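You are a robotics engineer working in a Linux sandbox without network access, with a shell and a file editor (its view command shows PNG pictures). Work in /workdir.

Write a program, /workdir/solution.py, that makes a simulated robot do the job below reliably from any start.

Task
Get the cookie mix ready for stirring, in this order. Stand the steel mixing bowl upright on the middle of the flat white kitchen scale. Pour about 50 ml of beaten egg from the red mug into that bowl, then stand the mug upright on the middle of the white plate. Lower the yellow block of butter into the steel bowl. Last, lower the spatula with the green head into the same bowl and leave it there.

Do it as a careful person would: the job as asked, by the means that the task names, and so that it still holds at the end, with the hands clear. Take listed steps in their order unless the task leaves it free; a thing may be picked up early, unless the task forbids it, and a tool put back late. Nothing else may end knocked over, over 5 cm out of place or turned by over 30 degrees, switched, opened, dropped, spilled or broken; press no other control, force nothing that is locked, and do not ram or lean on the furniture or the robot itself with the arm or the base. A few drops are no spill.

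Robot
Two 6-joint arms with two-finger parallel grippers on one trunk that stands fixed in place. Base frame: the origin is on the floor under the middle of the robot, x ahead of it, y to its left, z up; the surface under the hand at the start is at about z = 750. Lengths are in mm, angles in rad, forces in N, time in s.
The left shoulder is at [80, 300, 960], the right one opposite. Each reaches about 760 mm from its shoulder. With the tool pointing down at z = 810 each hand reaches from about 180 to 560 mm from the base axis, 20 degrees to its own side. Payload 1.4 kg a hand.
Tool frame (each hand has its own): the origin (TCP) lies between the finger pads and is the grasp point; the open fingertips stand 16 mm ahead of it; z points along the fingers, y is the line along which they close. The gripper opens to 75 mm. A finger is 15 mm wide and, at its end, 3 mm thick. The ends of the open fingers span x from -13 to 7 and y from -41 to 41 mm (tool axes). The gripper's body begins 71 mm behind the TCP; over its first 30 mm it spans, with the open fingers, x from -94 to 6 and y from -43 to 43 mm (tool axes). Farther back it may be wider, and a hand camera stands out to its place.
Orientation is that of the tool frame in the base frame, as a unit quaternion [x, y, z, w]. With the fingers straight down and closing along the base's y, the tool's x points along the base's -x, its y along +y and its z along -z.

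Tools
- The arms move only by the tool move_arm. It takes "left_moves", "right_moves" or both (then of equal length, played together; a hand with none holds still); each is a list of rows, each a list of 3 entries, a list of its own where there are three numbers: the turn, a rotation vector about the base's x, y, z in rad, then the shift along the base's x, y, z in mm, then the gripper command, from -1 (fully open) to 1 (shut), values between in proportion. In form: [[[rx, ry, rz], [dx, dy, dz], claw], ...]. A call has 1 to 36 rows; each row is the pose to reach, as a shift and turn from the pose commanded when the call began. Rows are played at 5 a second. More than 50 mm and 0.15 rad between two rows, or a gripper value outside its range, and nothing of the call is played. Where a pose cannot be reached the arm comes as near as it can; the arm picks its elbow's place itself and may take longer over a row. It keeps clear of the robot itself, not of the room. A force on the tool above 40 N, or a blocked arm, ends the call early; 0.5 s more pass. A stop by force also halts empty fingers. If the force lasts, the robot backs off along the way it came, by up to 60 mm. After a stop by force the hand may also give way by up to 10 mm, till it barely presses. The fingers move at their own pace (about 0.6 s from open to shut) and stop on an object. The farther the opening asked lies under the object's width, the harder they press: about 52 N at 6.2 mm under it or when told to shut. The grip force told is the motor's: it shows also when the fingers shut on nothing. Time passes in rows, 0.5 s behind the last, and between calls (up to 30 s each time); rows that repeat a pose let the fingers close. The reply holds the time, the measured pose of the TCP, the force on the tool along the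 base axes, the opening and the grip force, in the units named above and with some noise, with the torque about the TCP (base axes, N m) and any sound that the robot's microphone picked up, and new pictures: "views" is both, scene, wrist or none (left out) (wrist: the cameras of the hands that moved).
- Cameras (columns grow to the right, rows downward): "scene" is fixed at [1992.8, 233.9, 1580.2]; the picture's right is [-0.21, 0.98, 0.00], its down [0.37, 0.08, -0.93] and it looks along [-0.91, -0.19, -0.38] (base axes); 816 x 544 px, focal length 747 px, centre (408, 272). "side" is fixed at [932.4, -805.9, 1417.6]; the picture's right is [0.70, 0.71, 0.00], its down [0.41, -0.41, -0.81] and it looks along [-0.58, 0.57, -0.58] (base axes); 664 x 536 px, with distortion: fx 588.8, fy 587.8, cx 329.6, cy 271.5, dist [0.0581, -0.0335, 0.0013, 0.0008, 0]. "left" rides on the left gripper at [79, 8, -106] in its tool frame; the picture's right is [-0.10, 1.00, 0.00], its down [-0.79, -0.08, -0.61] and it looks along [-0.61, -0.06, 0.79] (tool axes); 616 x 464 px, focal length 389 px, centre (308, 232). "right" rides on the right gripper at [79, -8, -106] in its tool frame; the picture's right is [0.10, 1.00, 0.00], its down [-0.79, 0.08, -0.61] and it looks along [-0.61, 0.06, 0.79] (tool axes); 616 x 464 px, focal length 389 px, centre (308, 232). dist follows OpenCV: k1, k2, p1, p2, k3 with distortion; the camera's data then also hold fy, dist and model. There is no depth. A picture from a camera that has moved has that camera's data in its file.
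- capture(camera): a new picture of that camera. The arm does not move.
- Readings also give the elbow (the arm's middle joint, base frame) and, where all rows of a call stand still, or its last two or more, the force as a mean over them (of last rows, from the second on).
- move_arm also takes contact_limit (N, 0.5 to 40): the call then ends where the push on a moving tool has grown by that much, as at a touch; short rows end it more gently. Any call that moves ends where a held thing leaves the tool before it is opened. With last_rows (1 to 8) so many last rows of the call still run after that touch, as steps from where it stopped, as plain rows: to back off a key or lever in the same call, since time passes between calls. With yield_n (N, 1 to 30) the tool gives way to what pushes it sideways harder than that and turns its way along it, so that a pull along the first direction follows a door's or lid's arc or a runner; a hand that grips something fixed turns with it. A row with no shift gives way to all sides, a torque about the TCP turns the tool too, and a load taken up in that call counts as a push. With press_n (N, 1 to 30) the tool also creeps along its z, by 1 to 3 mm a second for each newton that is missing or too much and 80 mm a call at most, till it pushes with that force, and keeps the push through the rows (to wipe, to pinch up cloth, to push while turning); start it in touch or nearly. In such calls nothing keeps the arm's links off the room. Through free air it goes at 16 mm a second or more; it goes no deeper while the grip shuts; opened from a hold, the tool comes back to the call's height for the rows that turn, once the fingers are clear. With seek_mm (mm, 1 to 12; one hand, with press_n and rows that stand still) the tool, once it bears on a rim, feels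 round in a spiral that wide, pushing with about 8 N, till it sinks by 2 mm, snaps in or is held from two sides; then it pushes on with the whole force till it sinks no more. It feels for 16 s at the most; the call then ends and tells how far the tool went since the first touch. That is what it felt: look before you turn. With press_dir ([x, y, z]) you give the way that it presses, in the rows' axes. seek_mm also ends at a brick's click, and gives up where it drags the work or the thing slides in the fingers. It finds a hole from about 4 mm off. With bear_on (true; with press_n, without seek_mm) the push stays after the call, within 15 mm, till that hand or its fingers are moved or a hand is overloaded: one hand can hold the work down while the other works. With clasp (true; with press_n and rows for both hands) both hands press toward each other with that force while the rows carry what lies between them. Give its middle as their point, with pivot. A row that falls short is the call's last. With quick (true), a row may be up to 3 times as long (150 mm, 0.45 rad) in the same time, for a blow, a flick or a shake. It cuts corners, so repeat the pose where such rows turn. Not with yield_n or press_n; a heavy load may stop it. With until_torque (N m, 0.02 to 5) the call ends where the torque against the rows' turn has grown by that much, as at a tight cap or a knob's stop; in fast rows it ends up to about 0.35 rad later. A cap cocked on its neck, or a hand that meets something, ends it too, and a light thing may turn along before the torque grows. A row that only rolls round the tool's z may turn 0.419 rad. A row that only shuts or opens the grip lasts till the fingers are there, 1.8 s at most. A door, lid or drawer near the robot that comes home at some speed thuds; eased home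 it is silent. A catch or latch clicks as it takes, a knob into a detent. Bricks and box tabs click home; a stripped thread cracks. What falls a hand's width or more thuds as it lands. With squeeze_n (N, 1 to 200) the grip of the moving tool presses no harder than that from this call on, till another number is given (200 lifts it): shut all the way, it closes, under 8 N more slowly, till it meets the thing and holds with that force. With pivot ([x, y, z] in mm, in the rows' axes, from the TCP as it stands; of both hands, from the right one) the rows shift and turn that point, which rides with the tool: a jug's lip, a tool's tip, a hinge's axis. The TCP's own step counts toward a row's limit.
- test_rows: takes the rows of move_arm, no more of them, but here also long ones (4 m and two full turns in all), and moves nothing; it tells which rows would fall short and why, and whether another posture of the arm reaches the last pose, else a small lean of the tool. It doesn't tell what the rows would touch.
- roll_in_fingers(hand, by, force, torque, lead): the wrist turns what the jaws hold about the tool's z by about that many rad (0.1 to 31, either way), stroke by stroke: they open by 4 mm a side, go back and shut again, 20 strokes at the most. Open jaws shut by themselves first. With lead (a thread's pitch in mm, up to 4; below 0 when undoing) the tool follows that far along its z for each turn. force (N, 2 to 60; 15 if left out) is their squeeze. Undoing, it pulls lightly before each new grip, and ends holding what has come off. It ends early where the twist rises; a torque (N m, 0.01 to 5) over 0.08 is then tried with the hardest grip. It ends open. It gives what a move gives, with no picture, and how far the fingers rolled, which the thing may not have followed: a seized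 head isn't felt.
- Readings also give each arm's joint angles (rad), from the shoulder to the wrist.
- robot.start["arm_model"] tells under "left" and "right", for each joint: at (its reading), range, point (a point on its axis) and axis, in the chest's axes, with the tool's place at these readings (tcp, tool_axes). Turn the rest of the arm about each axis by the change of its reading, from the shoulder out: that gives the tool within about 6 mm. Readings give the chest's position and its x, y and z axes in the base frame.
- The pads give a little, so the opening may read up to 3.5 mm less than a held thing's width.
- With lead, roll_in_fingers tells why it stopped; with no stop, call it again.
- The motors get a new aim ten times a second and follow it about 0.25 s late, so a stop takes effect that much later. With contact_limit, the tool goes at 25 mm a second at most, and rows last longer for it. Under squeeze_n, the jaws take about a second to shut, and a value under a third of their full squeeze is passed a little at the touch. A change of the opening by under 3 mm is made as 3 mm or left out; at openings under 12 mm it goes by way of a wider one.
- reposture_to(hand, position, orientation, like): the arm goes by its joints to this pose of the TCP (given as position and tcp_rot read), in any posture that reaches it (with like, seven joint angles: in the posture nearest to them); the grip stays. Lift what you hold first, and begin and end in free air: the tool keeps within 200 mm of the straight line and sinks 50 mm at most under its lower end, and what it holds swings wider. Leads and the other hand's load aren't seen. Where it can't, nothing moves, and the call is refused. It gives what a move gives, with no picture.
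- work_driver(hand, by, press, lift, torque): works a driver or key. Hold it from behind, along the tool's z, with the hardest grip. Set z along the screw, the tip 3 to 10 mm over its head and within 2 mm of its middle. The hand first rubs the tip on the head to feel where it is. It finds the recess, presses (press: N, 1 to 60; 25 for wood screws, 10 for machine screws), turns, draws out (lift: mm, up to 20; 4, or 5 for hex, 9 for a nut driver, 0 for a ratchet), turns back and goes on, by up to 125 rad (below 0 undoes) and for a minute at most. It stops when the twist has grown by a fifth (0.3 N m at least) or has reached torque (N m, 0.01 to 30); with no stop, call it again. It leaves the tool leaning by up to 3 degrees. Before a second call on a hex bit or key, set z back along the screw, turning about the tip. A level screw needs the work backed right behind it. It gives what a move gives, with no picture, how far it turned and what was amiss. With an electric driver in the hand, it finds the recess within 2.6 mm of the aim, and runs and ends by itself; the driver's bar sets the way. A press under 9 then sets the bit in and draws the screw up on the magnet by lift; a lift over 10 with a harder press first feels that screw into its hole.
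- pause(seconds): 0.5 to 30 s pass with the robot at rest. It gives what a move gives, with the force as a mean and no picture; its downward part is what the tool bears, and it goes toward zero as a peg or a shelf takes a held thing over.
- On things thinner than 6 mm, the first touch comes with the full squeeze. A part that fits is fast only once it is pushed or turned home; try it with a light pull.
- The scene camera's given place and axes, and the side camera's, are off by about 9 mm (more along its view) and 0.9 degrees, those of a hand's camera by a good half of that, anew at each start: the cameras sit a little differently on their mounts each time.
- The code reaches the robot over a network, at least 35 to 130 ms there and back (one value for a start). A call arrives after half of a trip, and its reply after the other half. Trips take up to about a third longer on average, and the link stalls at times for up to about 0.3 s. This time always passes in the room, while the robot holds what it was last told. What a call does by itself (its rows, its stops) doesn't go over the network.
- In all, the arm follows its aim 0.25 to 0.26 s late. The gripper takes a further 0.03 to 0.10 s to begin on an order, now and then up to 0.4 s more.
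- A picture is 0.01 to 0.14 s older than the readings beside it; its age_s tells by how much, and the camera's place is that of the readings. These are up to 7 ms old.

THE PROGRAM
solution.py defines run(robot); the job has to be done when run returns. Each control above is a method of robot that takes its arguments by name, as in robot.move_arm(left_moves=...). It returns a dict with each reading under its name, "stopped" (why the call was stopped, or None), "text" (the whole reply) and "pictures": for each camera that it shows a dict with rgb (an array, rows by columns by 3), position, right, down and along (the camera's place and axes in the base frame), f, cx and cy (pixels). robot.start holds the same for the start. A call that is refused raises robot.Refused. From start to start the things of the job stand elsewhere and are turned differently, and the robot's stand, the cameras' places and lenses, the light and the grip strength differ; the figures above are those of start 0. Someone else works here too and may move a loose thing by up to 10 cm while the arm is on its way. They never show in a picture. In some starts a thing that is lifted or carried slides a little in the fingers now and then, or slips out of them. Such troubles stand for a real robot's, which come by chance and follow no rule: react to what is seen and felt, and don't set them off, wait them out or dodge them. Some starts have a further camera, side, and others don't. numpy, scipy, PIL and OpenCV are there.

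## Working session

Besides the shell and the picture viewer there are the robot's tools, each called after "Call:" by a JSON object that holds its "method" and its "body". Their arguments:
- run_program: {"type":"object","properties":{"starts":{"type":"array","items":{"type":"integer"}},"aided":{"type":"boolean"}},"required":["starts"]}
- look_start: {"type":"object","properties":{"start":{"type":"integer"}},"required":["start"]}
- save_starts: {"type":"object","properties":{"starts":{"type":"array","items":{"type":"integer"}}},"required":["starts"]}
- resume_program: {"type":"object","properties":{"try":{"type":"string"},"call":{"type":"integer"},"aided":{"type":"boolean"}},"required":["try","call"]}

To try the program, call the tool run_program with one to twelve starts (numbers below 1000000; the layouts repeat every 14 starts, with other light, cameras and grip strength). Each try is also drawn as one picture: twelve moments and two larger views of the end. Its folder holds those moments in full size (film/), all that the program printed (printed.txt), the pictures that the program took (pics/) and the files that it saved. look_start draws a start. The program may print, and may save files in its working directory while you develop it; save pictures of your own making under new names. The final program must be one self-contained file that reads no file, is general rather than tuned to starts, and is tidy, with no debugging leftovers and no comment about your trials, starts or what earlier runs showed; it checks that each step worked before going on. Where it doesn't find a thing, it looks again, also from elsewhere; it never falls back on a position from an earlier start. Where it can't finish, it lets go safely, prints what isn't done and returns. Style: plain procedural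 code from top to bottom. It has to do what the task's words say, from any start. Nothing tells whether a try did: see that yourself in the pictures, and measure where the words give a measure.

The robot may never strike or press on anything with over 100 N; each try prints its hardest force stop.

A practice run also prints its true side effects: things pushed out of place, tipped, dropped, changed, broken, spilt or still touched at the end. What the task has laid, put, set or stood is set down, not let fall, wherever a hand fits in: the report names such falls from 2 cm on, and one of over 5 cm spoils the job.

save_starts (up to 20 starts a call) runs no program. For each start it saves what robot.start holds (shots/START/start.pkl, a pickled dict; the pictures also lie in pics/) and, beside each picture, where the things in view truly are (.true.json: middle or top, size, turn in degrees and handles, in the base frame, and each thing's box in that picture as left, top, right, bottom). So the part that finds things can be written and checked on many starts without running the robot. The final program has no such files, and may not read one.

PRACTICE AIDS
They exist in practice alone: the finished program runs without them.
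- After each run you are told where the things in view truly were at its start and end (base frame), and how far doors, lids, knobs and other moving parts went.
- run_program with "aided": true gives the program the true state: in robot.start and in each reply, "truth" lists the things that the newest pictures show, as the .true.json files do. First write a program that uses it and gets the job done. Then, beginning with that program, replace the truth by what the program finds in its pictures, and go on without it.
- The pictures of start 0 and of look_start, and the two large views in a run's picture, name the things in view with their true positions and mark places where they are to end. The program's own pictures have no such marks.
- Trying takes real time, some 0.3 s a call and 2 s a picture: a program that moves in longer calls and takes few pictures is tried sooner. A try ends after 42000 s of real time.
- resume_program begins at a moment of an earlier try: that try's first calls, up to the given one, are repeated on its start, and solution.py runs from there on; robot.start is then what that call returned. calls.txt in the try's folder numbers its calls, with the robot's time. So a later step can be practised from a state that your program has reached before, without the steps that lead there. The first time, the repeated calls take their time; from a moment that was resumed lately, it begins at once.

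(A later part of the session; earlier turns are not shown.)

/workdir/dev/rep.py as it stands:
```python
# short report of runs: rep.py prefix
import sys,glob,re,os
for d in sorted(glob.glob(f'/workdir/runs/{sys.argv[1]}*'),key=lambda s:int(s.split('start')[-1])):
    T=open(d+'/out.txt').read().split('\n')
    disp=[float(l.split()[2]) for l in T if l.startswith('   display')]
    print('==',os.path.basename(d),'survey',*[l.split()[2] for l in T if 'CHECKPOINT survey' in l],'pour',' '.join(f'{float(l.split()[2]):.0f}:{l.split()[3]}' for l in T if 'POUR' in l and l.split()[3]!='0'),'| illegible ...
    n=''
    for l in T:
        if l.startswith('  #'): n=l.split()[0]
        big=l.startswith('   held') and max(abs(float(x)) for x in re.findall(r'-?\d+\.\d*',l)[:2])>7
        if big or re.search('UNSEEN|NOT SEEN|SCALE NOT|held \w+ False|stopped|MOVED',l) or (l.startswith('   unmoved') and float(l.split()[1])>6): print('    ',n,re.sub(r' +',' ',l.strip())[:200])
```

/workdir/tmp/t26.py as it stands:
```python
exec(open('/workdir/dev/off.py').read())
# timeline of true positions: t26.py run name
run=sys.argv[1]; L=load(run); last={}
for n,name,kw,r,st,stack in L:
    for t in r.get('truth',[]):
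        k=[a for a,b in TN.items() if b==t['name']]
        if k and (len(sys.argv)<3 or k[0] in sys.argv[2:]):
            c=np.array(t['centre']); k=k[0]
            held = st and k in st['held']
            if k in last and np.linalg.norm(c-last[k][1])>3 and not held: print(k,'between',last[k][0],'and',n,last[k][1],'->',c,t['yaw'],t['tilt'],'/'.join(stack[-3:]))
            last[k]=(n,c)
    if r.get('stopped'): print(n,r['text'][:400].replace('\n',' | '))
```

Call:
{"method": "run_program", "body": {"starts": [1001,1004,1006,1007,1008,1011,1013,1016], "aided": true}}

```text
start 1001: the program ran to its end; ended at 360 s after 268 calls; force stops 0; side effects: none; picture: runs/016_start1001/film.png
truly, at the start (base frame, mm): steel mixing bowl middle [620.0, 250.0, 801.0], turned -90.0 degrees; kitchen scale pan top [448.0, 100.0, 768.0], turned -90.0 degrees; mug middle [420.0, -77.0, 797.0], turned 25.0 degrees; side plate middle [383.0, -336.0, 761.0], turned 72.0 degrees; butter middle [415.0, 324.0, 768.0], turned 64.0 degrees; silicone spatula middle [451.0, 519.0, 756.0], turned 57.0 degrees; kitchen scale middle [430.0, 100.0, 759.0], turned -90.0 degrees; lid middle [620.0, 470.0, 853.0], turned -80.0 degrees; kitchen scale tare button middle [344.0, 45.0, 769.0], slid to -0.0 (shut 0.0, open 2.0); choc spread jar middle [620.0, 470.0, 805.0], turned -80.0 degrees; wooden spoon middle [730.0, -375.0, 758.0], turned 2.0 degrees; checked tea towel middle [729.0, -107.0, 752.0], its own corners [[670.0, -295.0, 751.0], [669.0, -294.0, 753.0], [924.0, -135.0, 753.0], [925.0, -136.0, 751.0]], 51% lying open; teaspoon middle [400.0, 750.0, 757.0], turned -90.0 degrees
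truly, at the end (base frame, mm): steel mixing bowl middle [449.0, 100.0, 819.0], turned -87.0 degrees; kitchen scale pan top [448.0, 100.0, 768.0], turned -90.0 degrees; mug middle [408.0, -344.0, 802.0], turned -20.0 degrees; side plate middle [383.0, -336.0, 761.0], turned 72.0 degrees; butter middle [461.0, 139.0, 819.0], turned -18.0 degrees; silicone spatula middle [380.0, 95.0, 857.0], turned -30.0 degrees; lid middle [620.0, 470.0, 853.0], turned -80.0 degrees; choc spread jar middle [620.0, 470.0, 805.0], turned -80.0 degrees; teaspoon middle [400.0, 750.0, 757.0], turned -90.0 degrees; kitchen scale middle [430.0, 100.0, 759.0], turned -90.0 degrees; kitchen scale tare button middle [344.0, 45.0, 769.0], slid to -0.0 (shut 0.0, open 2.0)
truly, parts that move: kitchen scale tare button slides from 0 (shut) to 2 (open) mm: -0 at the start, -0 to -0 on the way, -0 at the end; dial turns from 0 (shut) to 355 (open) degrees: 0 at the start, 0 to 0 on the way, 0 at the end
poured 50 tare 933 tilt 72
All steps are done, with 49 g of egg in the bowl.
t 360.3

start 1004: the program ran to its end; ended at 340 s after 244 calls; force stops 0; side effects: none; picture: runs/016_start1004/film.png
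truly, at the start (base frame, mm): steel mixing bowl middle [570.0, 200.0, 801.0], turned -90.0 degrees; kitchen scale pan top [398.0, 50.0, 768.0], turned -90.0 degrees; mug middle [404.0, -110.0, 797.0], turned 23.0 degrees; side plate middle [391.0, -365.0, 761.0], turned 179.0 degrees; butter middle [374.0, 238.0, 768.0], turned 76.0 degrees; silicone spatula middle [309.0, 457.0, 756.0], turned 138.0 degrees; lid middle [570.0, 420.0, 853.0], turned -80.0 degrees; choc spread jar middle [570.0, 420.0, 805.0], turned -80.0 degrees; kitchen scale middle [380.0, 50.0, 759.0], turned -90.0 degrees; kitchen scale tare button middle [294.0, -5.0, 769.0], slid to -0.0 (shut 0.0, open 2.0); checked tea towel middle [679.0, -157.0, 752.0], its own corners [[620.0, -345.0, 751.0], [619.0, -344.0, 753.0], [874.0, -185.0, 753.0], [875.0, -186.0, 751.0]], 51% lying open; wooden spoon middle [680.0, -425.0, 758.0], turned 2.0 degrees; teaspoon middle [350.0, 700.0, 757.0], turned -90.0 degrees; salt drum lid middle [814.0, 305.0, 928.0], turned -65.0 degrees; salt drum middle [814.0, 305.0, 840.0], turned -65.0 degrees
truly, at the end (base frame, mm): steel mixing bowl middle [398.0, 46.0, 819.0], turned -109.0 degrees; kitchen scale pan top [398.0, 50.0, 768.0], turned -90.0 degrees; mug middle [408.0, -374.0, 802.0], turned -28.0 degrees; side plate middle [391.0, -365.0, 761.0], turned 179.0 degrees; butter middle [425.0, 77.0, 818.0], turned -38.0 degrees; silicone spatula middle [423.0, -11.0, 852.0], turned 140.0 degrees; lid middle [570.0, 420.0, 853.0], turned -80.0 degrees; choc spread jar middle [570.0, 420.0, 805.0], turned -80.0 degrees; teaspoon middle [350.0, 700.0, 757.0], turned -90.0 degrees; kitchen scale middle [380.0, 50.0, 759.0], turned -90.0 degrees
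truly, parts that move: kitchen scale tare button slides from 0 (shut) to 2 (open) mm: -0 at the start, -0 to -0 on the way, -0 at the end; dial turns from 0 (shut) to 355 (open) degrees: 0 at the start, 0 to 0 on the way, 0 at the end
poured 53 tare 933 tilt 75
All steps are done, with 52 g of egg in the bowl.
t 339.7

start 1006: the program ran to its end; ended at 304 s after 212 calls; force stops 0; side effects: none; picture: runs/016_start1006/film.png
truly, at the start (base frame, mm): steel mixing bowl middle [570.0, 200.0, 801.0], turned -90.0 degrees; kitchen scale pan top [398.0, 50.0, 768.0], turned -90.0 degrees; mug middle [269.0, -126.0, 797.0], turned -69.0 degrees; side plate middle [349.0, -343.0, 761.0], turned 20.0 degrees; butter middle [271.0, 236.0, 768.0], turned -73.0 degrees; silicone spatula middle [366.0, 292.0, 756.0], turned -84.0 degrees; lid middle [570.0, 420.0, 853.0], turned -80.0 degrees; choc spread jar middle [570.0, 420.0, 805.0], turned -80.0 degrees; kitchen scale middle [380.0, 50.0, 759.0], turned -90.0 degrees; kitchen scale tare button middle [294.0, -5.0, 769.0], slid to -0.0 (shut 0.0, open 2.0); checked tea towel middle [679.0, -157.0, 752.0], its own corners [[620.0, -345.0, 751.0], [619.0, -344.0, 753.0], [874.0, -185.0, 753.0], [875.0, -186.0, 751.0]], 51% lying open; wooden spoon middle [680.0, -425.0, 758.0], turned 2.0 degrees; teaspoon middle [350.0, 700.0, 757.0], turned -90.0 degrees; salt drum lid middle [814.0, 305.0, 928.0], turned -65.0 degrees; salt drum middle [814.0, 305.0, 840.0], turned -65.0 degrees
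truly, at the end (base frame, mm): steel mixing bowl middle [398.0, 45.0, 819.0], turned -109.0 degrees; kitchen scale pan top [398.0, 50.0, 768.0], turned -90.0 degrees; mug middle [337.0, -329.0, 802.0], turned 139.0 degrees; side plate middle [349.0, -343.0, 761.0], turned 20.0 degrees; butter middle [371.0, 23.0, 818.0], turned -41.0 degrees; silicone spatula middle [391.0, 115.0, 855.0], turned -48.0 degrees; lid middle [570.0, 420.0, 853.0], turned -80.0 degrees; choc spread jar middle [570.0, 420.0, 805.0], turned -80.0 degrees; teaspoon middle [350.0, 700.0, 757.0], turned -90.0 degrees; kitchen scale middle [380.0, 50.0, 759.0], turned -90.0 degrees
truly, parts that move: kitchen scale tare button slides from 0 (shut) to 2 (open) mm: -0 at the start, -0 to -0 on the way, -0 at the end
poured 51 tare 933 tilt 74
All steps are done, with 50 g of egg in the bowl.
t 303.8

start 1007: the program ran to its end; ended at 326 s after 234 calls; force stops 0; side effects: none; picture: runs/016_start1007/film.png
truly, at the start (base frame, mm): steel mixing bowl middle [570.0, 200.0, 801.0], turned -90.0 degrees; kitchen scale pan top [398.0, 50.0, 768.0], turned -90.0 degrees; mug middle [407.0, -146.0, 797.0], turned -167.0 degrees; side plate middle [352.0, -351.0, 761.0], turned 179.0 degrees; butter middle [325.0, 238.0, 768.0], turned 117.0 degrees; silicone spatula middle [337.0, 450.0, 756.0], turned 145.0 degrees; lid middle [570.0, 420.0, 853.0], turned -80.0 degrees; choc spread jar middle [570.0, 420.0, 805.0], turned -80.0 degrees; kitchen scale middle [380.0, 50.0, 759.0], turned -90.0 degrees; kitchen scale tare button middle [294.0, -5.0, 769.0], slid to -0.0 (shut 0.0, open 2.0); checked tea towel middle [679.0, -157.0, 752.0], its own corners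 [[620.0, -345.0, 751.0], [619.0, -344.0, 753.0], [874.0, -185.0, 753.0], [875.0, -186.0, 751.0]], 51% lying open; wooden spoon middle [680.0, -425.0, 758.0], turned 2.0 degrees; teaspoon middle [350.0, 700.0, 757.0], turned -90.0 degrees; salt drum lid middle [814.0, 305.0, 928.0], turned -65.0 degrees; salt drum middle [814.0, 305.0, 840.0], turned -65.0 degrees
truly, at the end (base frame, mm): steel mixing bowl middle [397.0, 47.0, 819.0], turned -109.0 degrees; kitchen scale pan top [398.0, 50.0, 768.0], turned -90.0 degrees; mug middle [338.0, -347.0, 802.0], turned 164.0 degrees; side plate middle [352.0, -351.0, 761.0], turned 180.0 degrees; butter middle [378.0, 19.0, 820.0], turned 138.0 degrees; silicone spatula middle [465.0, 34.0, 856.0], turned 138.0 degrees; lid middle [570.0, 420.0, 853.0], turned -80.0 degrees; choc spread jar middle [570.0, 420.0, 805.0], turned -80.0 degrees; teaspoon middle [350.0, 700.0, 757.0], turned -90.0 degrees; kitchen scale middle [380.0, 50.0, 759.0], turned -90.0 degrees
truly, parts that move: kitchen scale tare button slides from 0 (shut) to 2 (open) mm: -0 at the start, -0 to -0 on the way, -0 at the end; dial turns from 0 (shut) to 355 (open) degrees: 0 at the start, 0 to 0 on the way, 0 at the end
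poured 51 tare 933 tilt 73
All steps are done, with 51 g of egg in the bowl.
t 325.9

start 1008: the program ran to its end; ended at 330 s after 237 calls; force stops 0; side effects: none; picture: runs/016_start1008/film.png
truly, at the start (base frame, mm): steel mixing bowl middle [570.0, 150.0, 801.0], turned -90.0 degrees; kitchen scale pan top [398.0, 0.0, 768.0], turned -90.0 degrees; mug middle [392.0, -173.0, 797.0], turned -120.0 degrees; side plate middle [351.0, -496.0, 761.0], turned 72.0 degrees; butter middle [256.0, 198.0, 768.0], turned 22.0 degrees; silicone spatula middle [339.0, 364.0, 756.0], turned 8.0 degrees; lid middle [570.0, 370.0, 853.0], turned -80.0 degrees; choc spread jar middle [570.0, 370.0, 805.0], turned -80.0 degrees; kitchen scale tare button middle [294.0, -55.0, 769.0], slid to -0.0 (shut 0.0, open 2.0); kitchen scale middle [380.0, 0.0, 759.0], turned -90.0 degrees; checked tea towel middle [679.0, -207.0, 752.0], its own corners [[620.0, -395.0, 751.0], [619.0, -394.0, 753.0], [874.0, -235.0, 753.0], [875.0, -236.0, 751.0]], 51% lying open; teaspoon middle [350.0, 650.0, 757.0], turned -90.0 degrees; wooden spoon middle [680.0, -475.0, 758.0], turned 2.0 degrees; salt drum lid middle [814.0, 255.0, 928.0], turned -65.0 degrees; salt drum middle [814.0, 255.0, 840.0], turned -65.0 degrees
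truly, at the end (base frame, mm): steel mixing bowl middle [396.0, -4.0, 819.0], turned -110.0 degrees; kitchen scale pan top [398.0, 0.0, 768.0], turned -90.0 degrees; mug middle [335.0, -496.0, 802.0], turned 176.0 degrees; side plate middle [351.0, -496.0, 761.0], turned 72.0 degrees; butter middle [430.0, 32.0, 816.0], turned -45.0 degrees; silicone spatula middle [344.0, 17.0, 854.0], turned -50.0 degrees; lid middle [570.0, 370.0, 853.0], turned -80.0 degrees; choc spread jar middle [570.0, 370.0, 805.0], turned -80.0 degrees; teaspoon middle [350.0, 650.0, 757.0], turned -90.0 degrees; kitchen scale tare button middle [294.0, -55.0, 769.0], slid to -0.0 (shut 0.0, open 2.0); dial middle [550.0, 745.0, 798.0], turned to 0.0 degrees (shut 0.0, open 355.0); wooden spoon middle [680.0, -475.0, 758.0], turned 2.0 degrees
truly, parts that move: kitchen scale tare button slides from 0 (shut) to 2 (open) mm: -0 at the start, -0 to -0 on the way, -0 at the end; dial turns from 0 (shut) to 355 (open) degrees: 0 at the start, 0 to 0 on the way, 0 at the end
poured 49 tare 933 tilt 74
All steps are done, with 48 g of egg in the bowl.
t 330.1

start 1011: the program ran to its end; ended at 317 s after 229 calls; force stops 0; side effects: none; picture: runs/016_start1011/film.png
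truly, at the start (base frame, mm): steel mixing bowl middle [570.0, 200.0, 801.0], turned -90.0 degrees; kitchen scale pan top [398.0, 50.0, 768.0], turned -90.0 degrees; mug middle [307.0, -137.0, 797.0], turned 151.0 degrees; side plate middle [348.0, -410.0, 761.0], turned 67.0 degrees; butter middle [326.0, 248.0, 768.0], turned -7.0 degrees; silicone spatula middle [337.0, 429.0, 756.0], turned -51.0 degrees; lid middle [570.0, 420.0, 853.0], turned -80.0 degrees; choc spread jar middle [570.0, 420.0, 805.0], turned -80.0 degrees; kitchen scale middle [380.0, 50.0, 759.0], turned -90.0 degrees; kitchen scale tare button middle [294.0, -5.0, 769.0], slid to -0.0 (shut 0.0, open 2.0); checked tea towel middle [679.0, -157.0, 752.0], its own corners [[620.0, -345.0, 751.0], [619.0, -344.0, 753.0], [874.0, -185.0, 753.0], [875.0, -186.0, 751.0]], 51% lying open; wooden spoon middle [680.0, -425.0, 758.0], turned 2.0 degrees; teaspoon middle [350.0, 700.0, 757.0], turned -90.0 degrees; salt drum lid middle [814.0, 305.0, 928.0], turned -65.0 degrees; salt drum middle [814.0, 305.0, 840.0], turned -65.0 degrees
truly, at the end (base frame, mm): steel mixing bowl middle [397.0, 47.0, 819.0], turned -110.0 degrees; kitchen scale pan top [398.0, 50.0, 768.0], turned -90.0 degrees; mug middle [334.0, -402.0, 802.0], turned 153.0 degrees; side plate middle [348.0, -410.0, 761.0], turned 67.0 degrees; butter middle [367.0, 28.0, 819.0], turned -41.0 degrees; silicone spatula middle [378.0, 113.0, 854.0], turned -38.0 degrees; lid middle [570.0, 420.0, 853.0], turned -80.0 degrees; choc spread jar middle [570.0, 420.0, 805.0], turned -80.0 degrees; teaspoon middle [350.0, 700.0, 757.0], turned -90.0 degrees; kitchen scale middle [380.0, 50.0, 759.0], turned -90.0 degrees; wooden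 spoon middle [680.0, -425.0, 758.0], turned 2.0 degrees
truly, parts that move: kitchen scale tare button slides from 0 (shut) to 2 (open) mm: -0 at the start, -0 to -0 on the way, -0 at the end; dial turns from 0 (shut) to 355 (open) degrees: 0 at the start, 0 to 0 on the way, 0 at the end
poured 52 tare 933 tilt 75
All steps are done, with 51 g of egg in the bowl.
t 317.1

start 1013: the program ran to its end; ended at 302 s after 224 calls; force stops 0; side effects: none; picture: runs/016_start1013/film.png
truly, at the start (base frame, mm): steel mixing bowl middle [570.0, 250.0, 801.0], turned -90.0 degrees; kitchen scale pan top [398.0, 100.0, 768.0], turned -90.0 degrees; mug middle [332.0, -65.0, 797.0], turned -150.0 degrees; side plate middle [330.0, -397.0, 761.0], turned -142.0 degrees; butter middle [316.0, 302.0, 768.0], turned 106.0 degrees; silicone spatula middle [345.0, 439.0, 756.0], turned -7.0 degrees; kitchen scale middle [380.0, 100.0, 759.0], turned -90.0 degrees; lid middle [570.0, 470.0, 853.0], turned -80.0 degrees; choc spread jar middle [570.0, 470.0, 805.0], turned -80.0 degrees; kitchen scale tare button middle [294.0, 45.0, 769.0], slid to -0.0 (shut 0.0, open 2.0); wooden spoon middle [680.0, -375.0, 758.0], turned 2.0 degrees; checked tea towel middle [679.0, -107.0, 752.0], its own corners [[620.0, -295.0, 751.0], [619.0, -294.0, 753.0], [874.0, -135.0, 753.0], [875.0, -136.0, 751.0]], 51% lying open; salt drum lid middle [814.0, 355.0, 928.0], turned -65.0 degrees; salt drum middle [814.0, 355.0, 840.0], turned -65.0 degrees; baking tray middle [700.0, -565.0, 759.0], turned 0.0 degrees
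truly, at the end (base frame, mm): steel mixing bowl middle [399.0, 96.0, 819.0], turned -107.0 degrees; kitchen scale pan top [398.0, 100.0, 768.0], turned -90.0 degrees; mug middle [314.0, -392.0, 802.0], turned 165.0 degrees; side plate middle [330.0, -397.0, 761.0], turned -142.0 degrees; butter middle [368.0, 79.0, 819.0], turned 138.0 degrees; silicone spatula middle [371.0, 141.0, 848.0], turned -28.0 degrees; lid middle [570.0, 470.0, 853.0], turned -80.0 degrees; choc spread jar middle [570.0, 470.0, 805.0], turned -80.0 degrees; kitchen scale middle [380.0, 100.0, 759.0], turned -90.0 degrees; kitchen scale tare button middle [294.0, 45.0, 769.0], slid to -0.0 (shut 0.0, open 2.0); wooden spoon middle [680.0, -375.0, 758.0], turned 2.0 degrees
truly, parts that move: kitchen scale tare button slides from 0 (shut) to 2 (open) mm: -0 at the start, -0 to -0 on the way, -0 at the end
poured 50 tare 933 tilt 75
All steps are done, with 48 g of egg in the bowl.
t 301.8

start 1016: the program ran to its end; ended at 306 s after 226 calls; force stops 0; side effects: none; picture: runs/016_start1016/film.png
truly, at the start (base frame, mm): steel mixing bowl middle [570.0, 200.0, 801.0], turned -90.0 degrees; kitchen scale pan top [398.0, 50.0, 768.0], turned -90.0 degrees; mug middle [355.0, -148.0, 797.0], turned 147.0 degrees; side plate middle [349.0, -408.0, 761.0], turned -158.0 degrees; butter middle [260.0, 254.0, 768.0], turned 22.0 degrees; silicone spatula middle [405.0, 423.0, 756.0], turned -91.0 degrees; lid middle [570.0, 420.0, 853.0], turned -80.0 degrees; choc spread jar middle [570.0, 420.0, 805.0], turned -80.0 degrees; kitchen scale middle [380.0, 50.0, 759.0], turned -90.0 degrees; kitchen scale tare button middle [294.0, -5.0, 769.0],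 slid to -0.0 (shut 0.0, open 2.0); checked tea towel middle [679.0, -157.0, 752.0], its own corners [[620.0, -345.0, 751.0], [619.0, -344.0, 753.0], [874.0, -185.0, 753.0], [875.0, -186.0, 751.0]], 51% lying open; wooden spoon middle [680.0, -425.0, 758.0], turned 2.0 degrees; teaspoon middle [350.0, 700.0, 757.0], turned -90.0 degrees; salt drum lid middle [814.0, 305.0, 928.0], turned -65.0 degrees; salt drum middle [814.0, 305.0, 840.0], turned -65.0 degrees
truly, at the end (base frame, mm): steel mixing bowl middle [396.0, 44.0, 819.0], turned -108.0 degrees; kitchen scale pan top [398.0, 50.0, 768.0], turned -90.0 degrees; mug middle [336.0, -398.0, 802.0], turned 149.0 degrees; side plate middle [349.0, -408.0, 761.0], turned -158.0 degrees; butter middle [364.0, 23.0, 817.0], turned -43.0 degrees; silicone spatula middle [463.0, 33.0, 855.0], turned 140.0 degrees; lid middle [570.0, 420.0, 853.0], turned -80.0 degrees; choc spread jar middle [570.0, 420.0, 805.0], turned -80.0 degrees; teaspoon middle [350.0, 700.0, 757.0], turned -90.0 degrees; kitchen scale middle [380.0, 50.0, 759.0], turned -90.0 degrees
truly, parts that move: kitchen scale tare button slides from 0 (shut) to 2 (open) mm: -0 at the start, -0 to -0 on the way, -0 at the end
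poured 49 tare 933 tilt 72
All steps are done, with 48 g of egg in the bowl.
t 306.4
```

```bash
cd /workdir; python3 dev/rep.py 016; for r in runs/016*; do python3 tmp/t26.py $(basename $r) | grep -v 'take/set_claw\|release/set_claw' | cut -c1-150 | sed "s#^#$(basename $r) #"; done
```

```text
== 016_start1001 survey 22 pour 65:5 70:34 74:49 | illegible 4 / 41 | spots 5508.0 3168.0 | grips 10.0/50.9 7.8/50.6 51.4/9.7 15.2/50.9
     #45 SCALE NOT CONFIRMED
     #55 SCALE NOT CONFIRMED
     #63 SCALE NOT CONFIRMED
== 016_start1004 survey 22 pour 64:1 69:23 74:47 75:52 | illegible 0 / 39 | spots 5454.0 6030.0 | grips 10.0/56.1 8.0/56.2 52.0/7.1 15.2/56.1
     #44 held bowl False [0. 0. 0.] [0. 0. 0.]
     #46 held bowl False [0. 0. 0.] [0. 0. 0.]
     #46 SCALE NOT CONFIRMED
== 016_start1006 survey 20 pour 65:2 69:23 74:50 | illegible 0 / 32 | spots 6138.0 3303.0 | grips 9.9/56.6 7.6/55.9 53.5/3.2 14.9/55.9
== 016_start1007 survey 22 pour 66:5 70:33 74:47 74:51 | illegible 0 / 38 | spots 6381.0 6381.0 | grips 10.1/57.3 8.4/56.8 50.9/22.3 15.4/57.1
     #171 held mug True [-1.8 7.6 -1.5] [13.5 4.8 -0.2]
== 016_start1008 survey 20 pour 64:1 69:20 74:48 | illegible 0 / 33 | spots 4131.0 3690.0 | grips 52.5/6.2 9.2/51.9 8.5/52.5 52.8/4.7 15.2/51.8
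== 016_start1011 survey 20 pour 68:13 74:46 75:51 | illegible 0 / 39 | spots 6390.0 2907.0 | grips 9.9/57.1 7.8/56.9 50.2/16.4 15.1/56.9
== 016_start1013 survey 20 pour 69:14 74:45 75:48 | illegible 0 / 34 | spots 6489.0 3969.0 | grips 9.9/60.1 8.7/59.9 52.4/4.6 15.2/60.4
== 016_start1016 survey 22 pour 65:5 70:34 74:48 | illegible 0 / 35 | spots 6498.0 6210.0 | grips 9.8/56.2 7.7/55.6 52.3/5.3 15.4/55.9
016_start1001 butter between 253 and 254 [458. 136. 822.] -> [460. 138. 820.] -19.0 17 set_down/move/play
016_start1006 butter between 68 and 69 [271. 236. 768.] -> [299. 280. 768.] -71.0 0 face_display/travel/play
016_start1008 butter between 205 and 206 [416.  20. 825.] -> [429.  27. 822.] -41.0 23 withdraw/move/play
016_start1008 butter between 206 and 207 [429.  27. 822.] -> [431.  30. 820.] -43.0 24 spots_in_bowl/travel/play/workdir/dev/rep.py:11: SyntaxWarning: invalid escape sequence '\w'
  if big or re.search('UNSEEN|NOT SEEN|SCALE NOT|held \w+ False|stopped|MOVED',l) or (l.startswith('   unmoved') and float(l.split()[1])>6): print('    ',n,re.sub(r' +',' ',l.strip())[:200])
```

```bash
cd /workdir && ls && wc -l src/*.py && cat dev/build.sh && cat tmp/body.py && cat src/p1_geometry.py
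```

```text
dev
out.txt
pics
runs
shots
show_truth.py
solution.py
src
start0
tmp
  286 src/p1_geometry.py
  333 src/p2_vision.py
  255 src/p3_motion.py
  171 src/p4_handling.py
  389 src/p5_task.py
   77 src/p6_run.py
 1511 total
#!/bin/bash
cd /workdir
if [ -z "$1" ]; then cat src/p*.py > solution.py; else cat src/p*.py dev/rec.py $1 > solution.py; fi
python3 -c "import ast;ast.parse(open('solution.py').read())"
_run = run
def run(robot):
    _run(Rec(robot)); print('t', DEVS.reply['time_s'])
"""Gets the cookie mix ready: bowl onto the scale, egg in, mug onto the plate, butter in, spatula in.

Lengths are in mm. A pose is a 4 x 4 matrix in the base frame. The arms are not quite where they
read, so one Kalman filter holds both the arms' errors and the things' poses, and every picture of
a hand camera refines it by fitting the things' outlines. The egg is weighed on the scale's display.
"""
from itertools import islice, product
from types import SimpleNamespace

import cv2
import numpy as np
from scipy.spatial import ConvexHull
from scipy.spatial.transform import Rotation

TABLE = 750.0
HANDS = ("left", "right")
UP = np.array([0.0, 0.0, 1.0])
JOINTS = [0, 1, 3, 4, 5, 6]


class GiveUp(Exception):
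    """A step cannot be finished."""


class Slipped(Exception):
    """A held thing has left the fingers."""


# ---------------------------------------------------------------- geometry

def turn(vector):
    return cv2.Rodrigues(np.asarray(vector, float))[0]


def turn_vector(matrix):
    return Rotation.from_matrix(matrix[:3, :3]).as_rotvec()


def pose(position=(0, 0, 0), axes=np.eye(3)):
    matrix = np.eye(4)
    matrix[:3, :3], matrix[:3, 3] = axes, position
    return matrix


def spin(axis, degrees, through=(0, 0, 0)):
    """The pose that turns about an axis through a point."""
    axes = turn(unit(axis) * np.radians(degrees))
    return pose(through - axes @ through, axes)


def carry(matrix, points):
    return np.asarray(points, float) @ matrix[:3, :3].T + matrix[:3, 3]


def inverse(matrix):
    return pose(-matrix[:3, :3].T @ matrix[:3, 3], matrix[:3, :3].T)


def unit(vector):
    return np.asarray(vector, float) / (np.linalg.norm(vector, axis=-1, keepdims=True) + 1e-12)


def heading(degrees):
    return np.array([np.cos(np.radians(degrees)), np.sin(np.radians(degrees)), 0.0])


def bearing(vector):
    return np.degrees(np.arctan2(vector[1], vector[0]))


def wrapped(degrees):
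    return (degrees + 180) % 360 - 180


def gap(a, b):
    """Distance of two poses as seen from above."""
    return np.linalg.norm(a[:2, 3] - b[:2, 3])


def lean(matrix):
    return np.degrees(np.arccos(np.clip(matrix[2, 2], -1, 1)))


def tool_down(position, yaw):
    """Fingers straight down; at yaw 0 the camera is on the robot's side and looks ahead."""
    return pose(position, spin(UP, yaw)[:3, :3] @ np.diag([-1.0, 1.0, -1.0]))


def squared_up(axes):
    u, _, vt = np.linalg.svd(np.asarray(axes, float))
    return u @ vt


def ramp(values, low, high):
    return np.clip((values - low) / (high - low), 0, 1)


# ---------------------------------------------------------------- the things' shapes
# Each thing's own frame stands on the table under its middle. x points from the scale's display to
# its pan, to the mug's handle, along the butter, and from the spatula's handle to its head, whose
# middle is its origin.

def ring(radius, z, x=0.0, y=0.0, count=48):
    return np.array([radius * heading(a) + (x, y, z) for a in np.arange(count) * 360 / count])


def slab(half_x, half_y, corner, z, x=0.0):
    return np.vstack([ring(corner, z, x + i * (half_x - corner), j * (half_y - corner), 16)
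                      for i in (-1, 1) for j in (-1, 1)])


def mirrored(points):
    return np.array([(x, side * y, z) for x, y, z in points for side in (-1, 1)], float)


PAN = np.array([18.0, 0.0, 18.0])
DISPLAY = np.array([-86.0, 0.0, 18.0])
PLATE_FLOOR = 5.0
BOWL_RADIUS, BOWL_HEIGHT = 117.0, 101.0
MUG_RADIUS, MUG_HEIGHT = 39.0, 95.0
MUG_HANDLE = np.array([(50, 0, 79), (60, 0, 79), (69, 0, 72), (72, 0, 60), (70, 0, 46), (62, 0, 34)], float)
BUTTER = np.array([100.0, 55.0, 36.0])
SPATULA_END, SPATULA_TIP = -215.0, 51.0

# An outline is the silhouette of some points, with the channel that drops across it going outward.
OUTLINES = {
    "scale": [(slab(110, 85, 19, 17.3), "blue"), (slab(12, 30, 0.5, 18, DISPLAY[0]), "dark")],
    "plate": [(ring(100, 21), "blue")],
    "bowl": [(np.vstack([ring(114 + 3 * np.cos(a), 98 + 3 * np.sin(a)) for a in np.arange(8) * np.pi / 4]), "steel")],
    "mug": [(ring(37.8, 95), "green"), (np.vstack([ring(39.5, 93.5), ring(37.3, 6), ring(35, 1)]), "red")],
    "butter": [(np.vstack([slab(49.7, 27.2, 2, 2), slab(49.7, 27.2, 2, 33.5), slab(48, 25.5, 2, 36)]), "yellow")],
    "spatula": [(mirrored([(-54, 10, 3), (-54, 10, 10), (-52, 13, 6), (-28, 26.5, 5), (46, 27, 5),
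                           (48.5, 22, 5), (50.5, 13, 5), (51.5, 4, 5)]), "green")],
}
THINGS = list(OUTLINES)

# Points round the things that are carried.
BODIES = {
    "bowl": np.vstack([ring(r, z, count=24) for r, z in ((58, 0), (76, 10), (91, 25), (103, 50), (117, 95), (117, 101))]),
    "mug": np.vstack([ring(40, 0, count=24), ring(40, 95, count=24), MUG_HANDLE + (5, 0, 0)]),
    "butter": OUTLINES["butter"][0][0],
    "spatula": np.vstack([OUTLINES["spatula"][0][0], mirrored([(x, 9, 6) for x in np.linspace(SPATULA_END, -60, 9)])]),
}

# For the search from above: height of the telling face, its outline, its colour, the yaws to try.
FACES = {
    "scale": (18, slab(110, 85, 19, 0), "white", range(0, 180, 10)),
    "plate": (21, ring(100, 0), "white", [0]),
    "bowl": (99, ring(117, 0), "steel", [0]),
    "mug": (95, ring(37.8, 0), "green", [0]),
    "butter": (26, slab(51, 30, 3, 0), "yellow", range(0, 180, 15)),
    "spatula": (6, OUTLINES["spatula"][0][0], "green", range(0, 360, 15)),
}


# ---------------------------------------------------------------- the arms and the filter
# An arm's errors: a small turn and shift of the link before each joint, and of the camera's mount.
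# A thing's entries: a turn and a shift from its reference pose, both along the base axes.

LINK_TILT = np.radians([0.9, 0.2, 0.15, 0.1, 0.15, 0.1])
JOINT_OFFSET = np.radians([0.6, 0.7, 0.3, 3.0, 1.3, 1.8])
LINK_SHIFT = [9.0, 2.3, 0.5, 0.5, 0.5, 2.0]
MOUNT_SPREAD = np.r_[np.radians([0.4] * 3), 3.5, 3.5, 8.0]
PICTURE_SPREAD = np.r_[np.radians([0.2] * 3), [1.2] * 3]
RESTING_SPREAD = np.array([0.002, 0.002, 0.5, 60.0, 60.0, 0.5])
SLOTS = {hand: slice(42 * i, 42 * i + 42) for i, hand in enumerate(HANDS)}
SLOTS.update({name: slice(84 + 6 * i, 90 + 6 * i) for i, name in enumerate(THINGS)})


def arm_of(start, hand):
    told, picture = start["arm_model"][hand], start["pictures"][hand]
    chest = pose(start["chest position"], squared_up(np.transpose(start["chest axes"])))
    return SimpleNamespace(
        at=np.array(told["at"])[JOINTS], limits=np.array(told["range"])[JOINTS],
        points=carry(chest, np.array(told["point"])[JOINTS]),
        axes=unit(np.array(told["axis"])[JOINTS] @ chest[:3, :3].T),
        tool=chest @ pose(told["tcp"], squared_up(np.transpose(told["tool_axes"]))),
        mount=inverse(read_tool(start, hand)) @ read_camera(picture), lens=picture, stills=[], calibrated=False,
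        claw=-1.0, gripped=0.0, command=read_tool(start, hand), load=None, borne=None)


def begin(robot):
    """Everything that the program knows, in one record."""
    arms = {hand: arm_of(robot.start, hand) for hand in HANDS}
    size = SLOTS[THINGS[-1]].stop
    cover = np.eye(size)
    for hand, arm in arms.items():
        block = np.diag(np.r_[np.c_[np.repeat(LINK_TILT, 3).reshape(6, 3), np.repeat(LINK_SHIFT, 3).reshape(6, 3)].ravel(),
                              MOUNT_SPREAD] ** 2)
        for j, axis in enumerate(arm.axes):
            block[6 * j:6 * j + 3, 6 * j:6 * j + 3] += np.outer(axis, axis) * JOINT_OFFSET[j] ** 2
        cover[SLOTS[hand], SLOTS[hand]], arm.drift = block, 0.002 * block
    return SimpleNamespace(robot=robot, reply=robot.start, arms=arms, mean=np.zeros(size), cover=cover,
                           references={}, held={}, supports=dict.fromkeys(THINGS, 0.0), sources={}, wood={},
                           handle_score=0.0, unseen=None, tare=None, poured=0, butter_spots=None)


def read_tool(reply, hand):
    return pose(reply[hand + "_position"], Rotation.from_quat(reply[hand + "_tcp_rot"]).as_matrix())


def read_camera(picture):
    return pose(picture["position"], squared_up(np.c_[picture["right"], picture["down"], picture["along"]]))


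def read_joints(reply, hand):
    return np.array(reply[hand + "_joint angles"])[JOINTS]


def forward(arm, joints, errors=None):
    """The tool's pose, and for each joint its point, its axis and the axes of the link before it."""
    chain, links = np.eye(4), []
    for j, (point, axis) in enumerate(zip(arm.points, arm.axes)):
        if errors is not None:
            tilt = turn(errors[6 * j:6 * j + 3])
            chain = chain @ pose(point - tilt @ point + errors[6 * j + 3:6 * j + 6], tilt)
        links.append((carry(chain, point), chain[:3, :3] @ axis, chain[:3, :3]))
        axes = turn(axis * (joints[j] - arm.at[j]))
        chain = chain @ pose(point - axes @ point, axes)
    return chain @ arm.tool, links


def solve_joints(S, hand, target, guess=None):
    """Joint readings that bring the true tool to a pose, and the room left to the limits (rad)."""
    arm = S.arms[hand]
    joints = arm.at.copy() if guess is None else guess.copy()
    for _ in range(30):
        tool, links = forward(arm, joints, S.mean[SLOTS[hand]])
        miss = np.r_[target[:3, 3] - tool[:3, 3], 200 * turn_vector(target[:3, :3] @ tool[:3, :3].T)]
        if np.abs(miss).max() < 0.1:
            return joints, np.minimum(joints - arm.limits[:, 0], arm.limits[:, 1] - joints).min()
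        points, axes = np.array([link[0] for link in links]), np.array([link[1] for link in links])
        slope = np.c_[np.cross(axes, tool[:3, 3] - points), 200 * axes].T
        step = np.linalg.solve(slope.T @ slope + 50 * np.eye(6), slope.T @ miss)
        joints = np.clip(joints + step * min(1, 0.6 / np.abs(step).max()), *arm.limits.T)
    return joints, -np.linalg.norm(miss) / 200


def true_tool(S, hand):
    return forward(S.arms[hand], read_joints(S.reply, hand), S.mean[SLOTS[hand]])[0]


def mount_error(mean, hand):
    errors = mean[SLOTS[hand]]
    return pose(errors[39:], turn(errors[36:39]))


def true_camera(S, view, mean):
    """A picture's camera pose, and how its turn and shift depend on the arm's errors."""
    arm = S.arms[view.hand]
    tool, links = forward(arm, view.joints, mean[SLOTS[view.hand]])
    camera = tool @ view.mount @ mount_error(mean, view.hand)
    slope = []
    for point, _, axes in links + [(camera[:3, 3], None, camera[:3, :3])]:
        slope += [np.c_[axes.T, np.cross(axes.T, camera[:3, 3] - point)], np.c_[np.zeros((3, 3)), axes.T]]
    return camera, np.vstack(slope).T


def nudged(matrix, change):
    return pose(matrix[:3, 3] + change[3:], turn(change[:3]) @ matrix[:3, :3])


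def where(S, name):
    if name in S.held:
        hand, grip = S.held[name]
        return true_tool(S, hand) @ grip
    return nudged(S.references[name], S.mean[SLOTS[name]])


def forgetting(S, name, spread):
    """The filter's mean and covariance without what it knew of a thing."""
    mean, cover, slot = S.mean.copy(), S.cover.copy(), SLOTS[name]
    mean[slot], cover[slot, :], cover[:, slot] = 0, 0, 0
    cover[slot, slot] = np.diag(spread ** 2)
    return mean, cover


def assume(S, name, matrix):
    S.mean, S.cover = forgetting(S, name, RESTING_SPREAD)
    S.references[name] = matrix


def standing(position, yaw, height=0.0):
    return pose((position[0], position[1], TABLE + height), spin(UP, yaw)[:3, :3])
```

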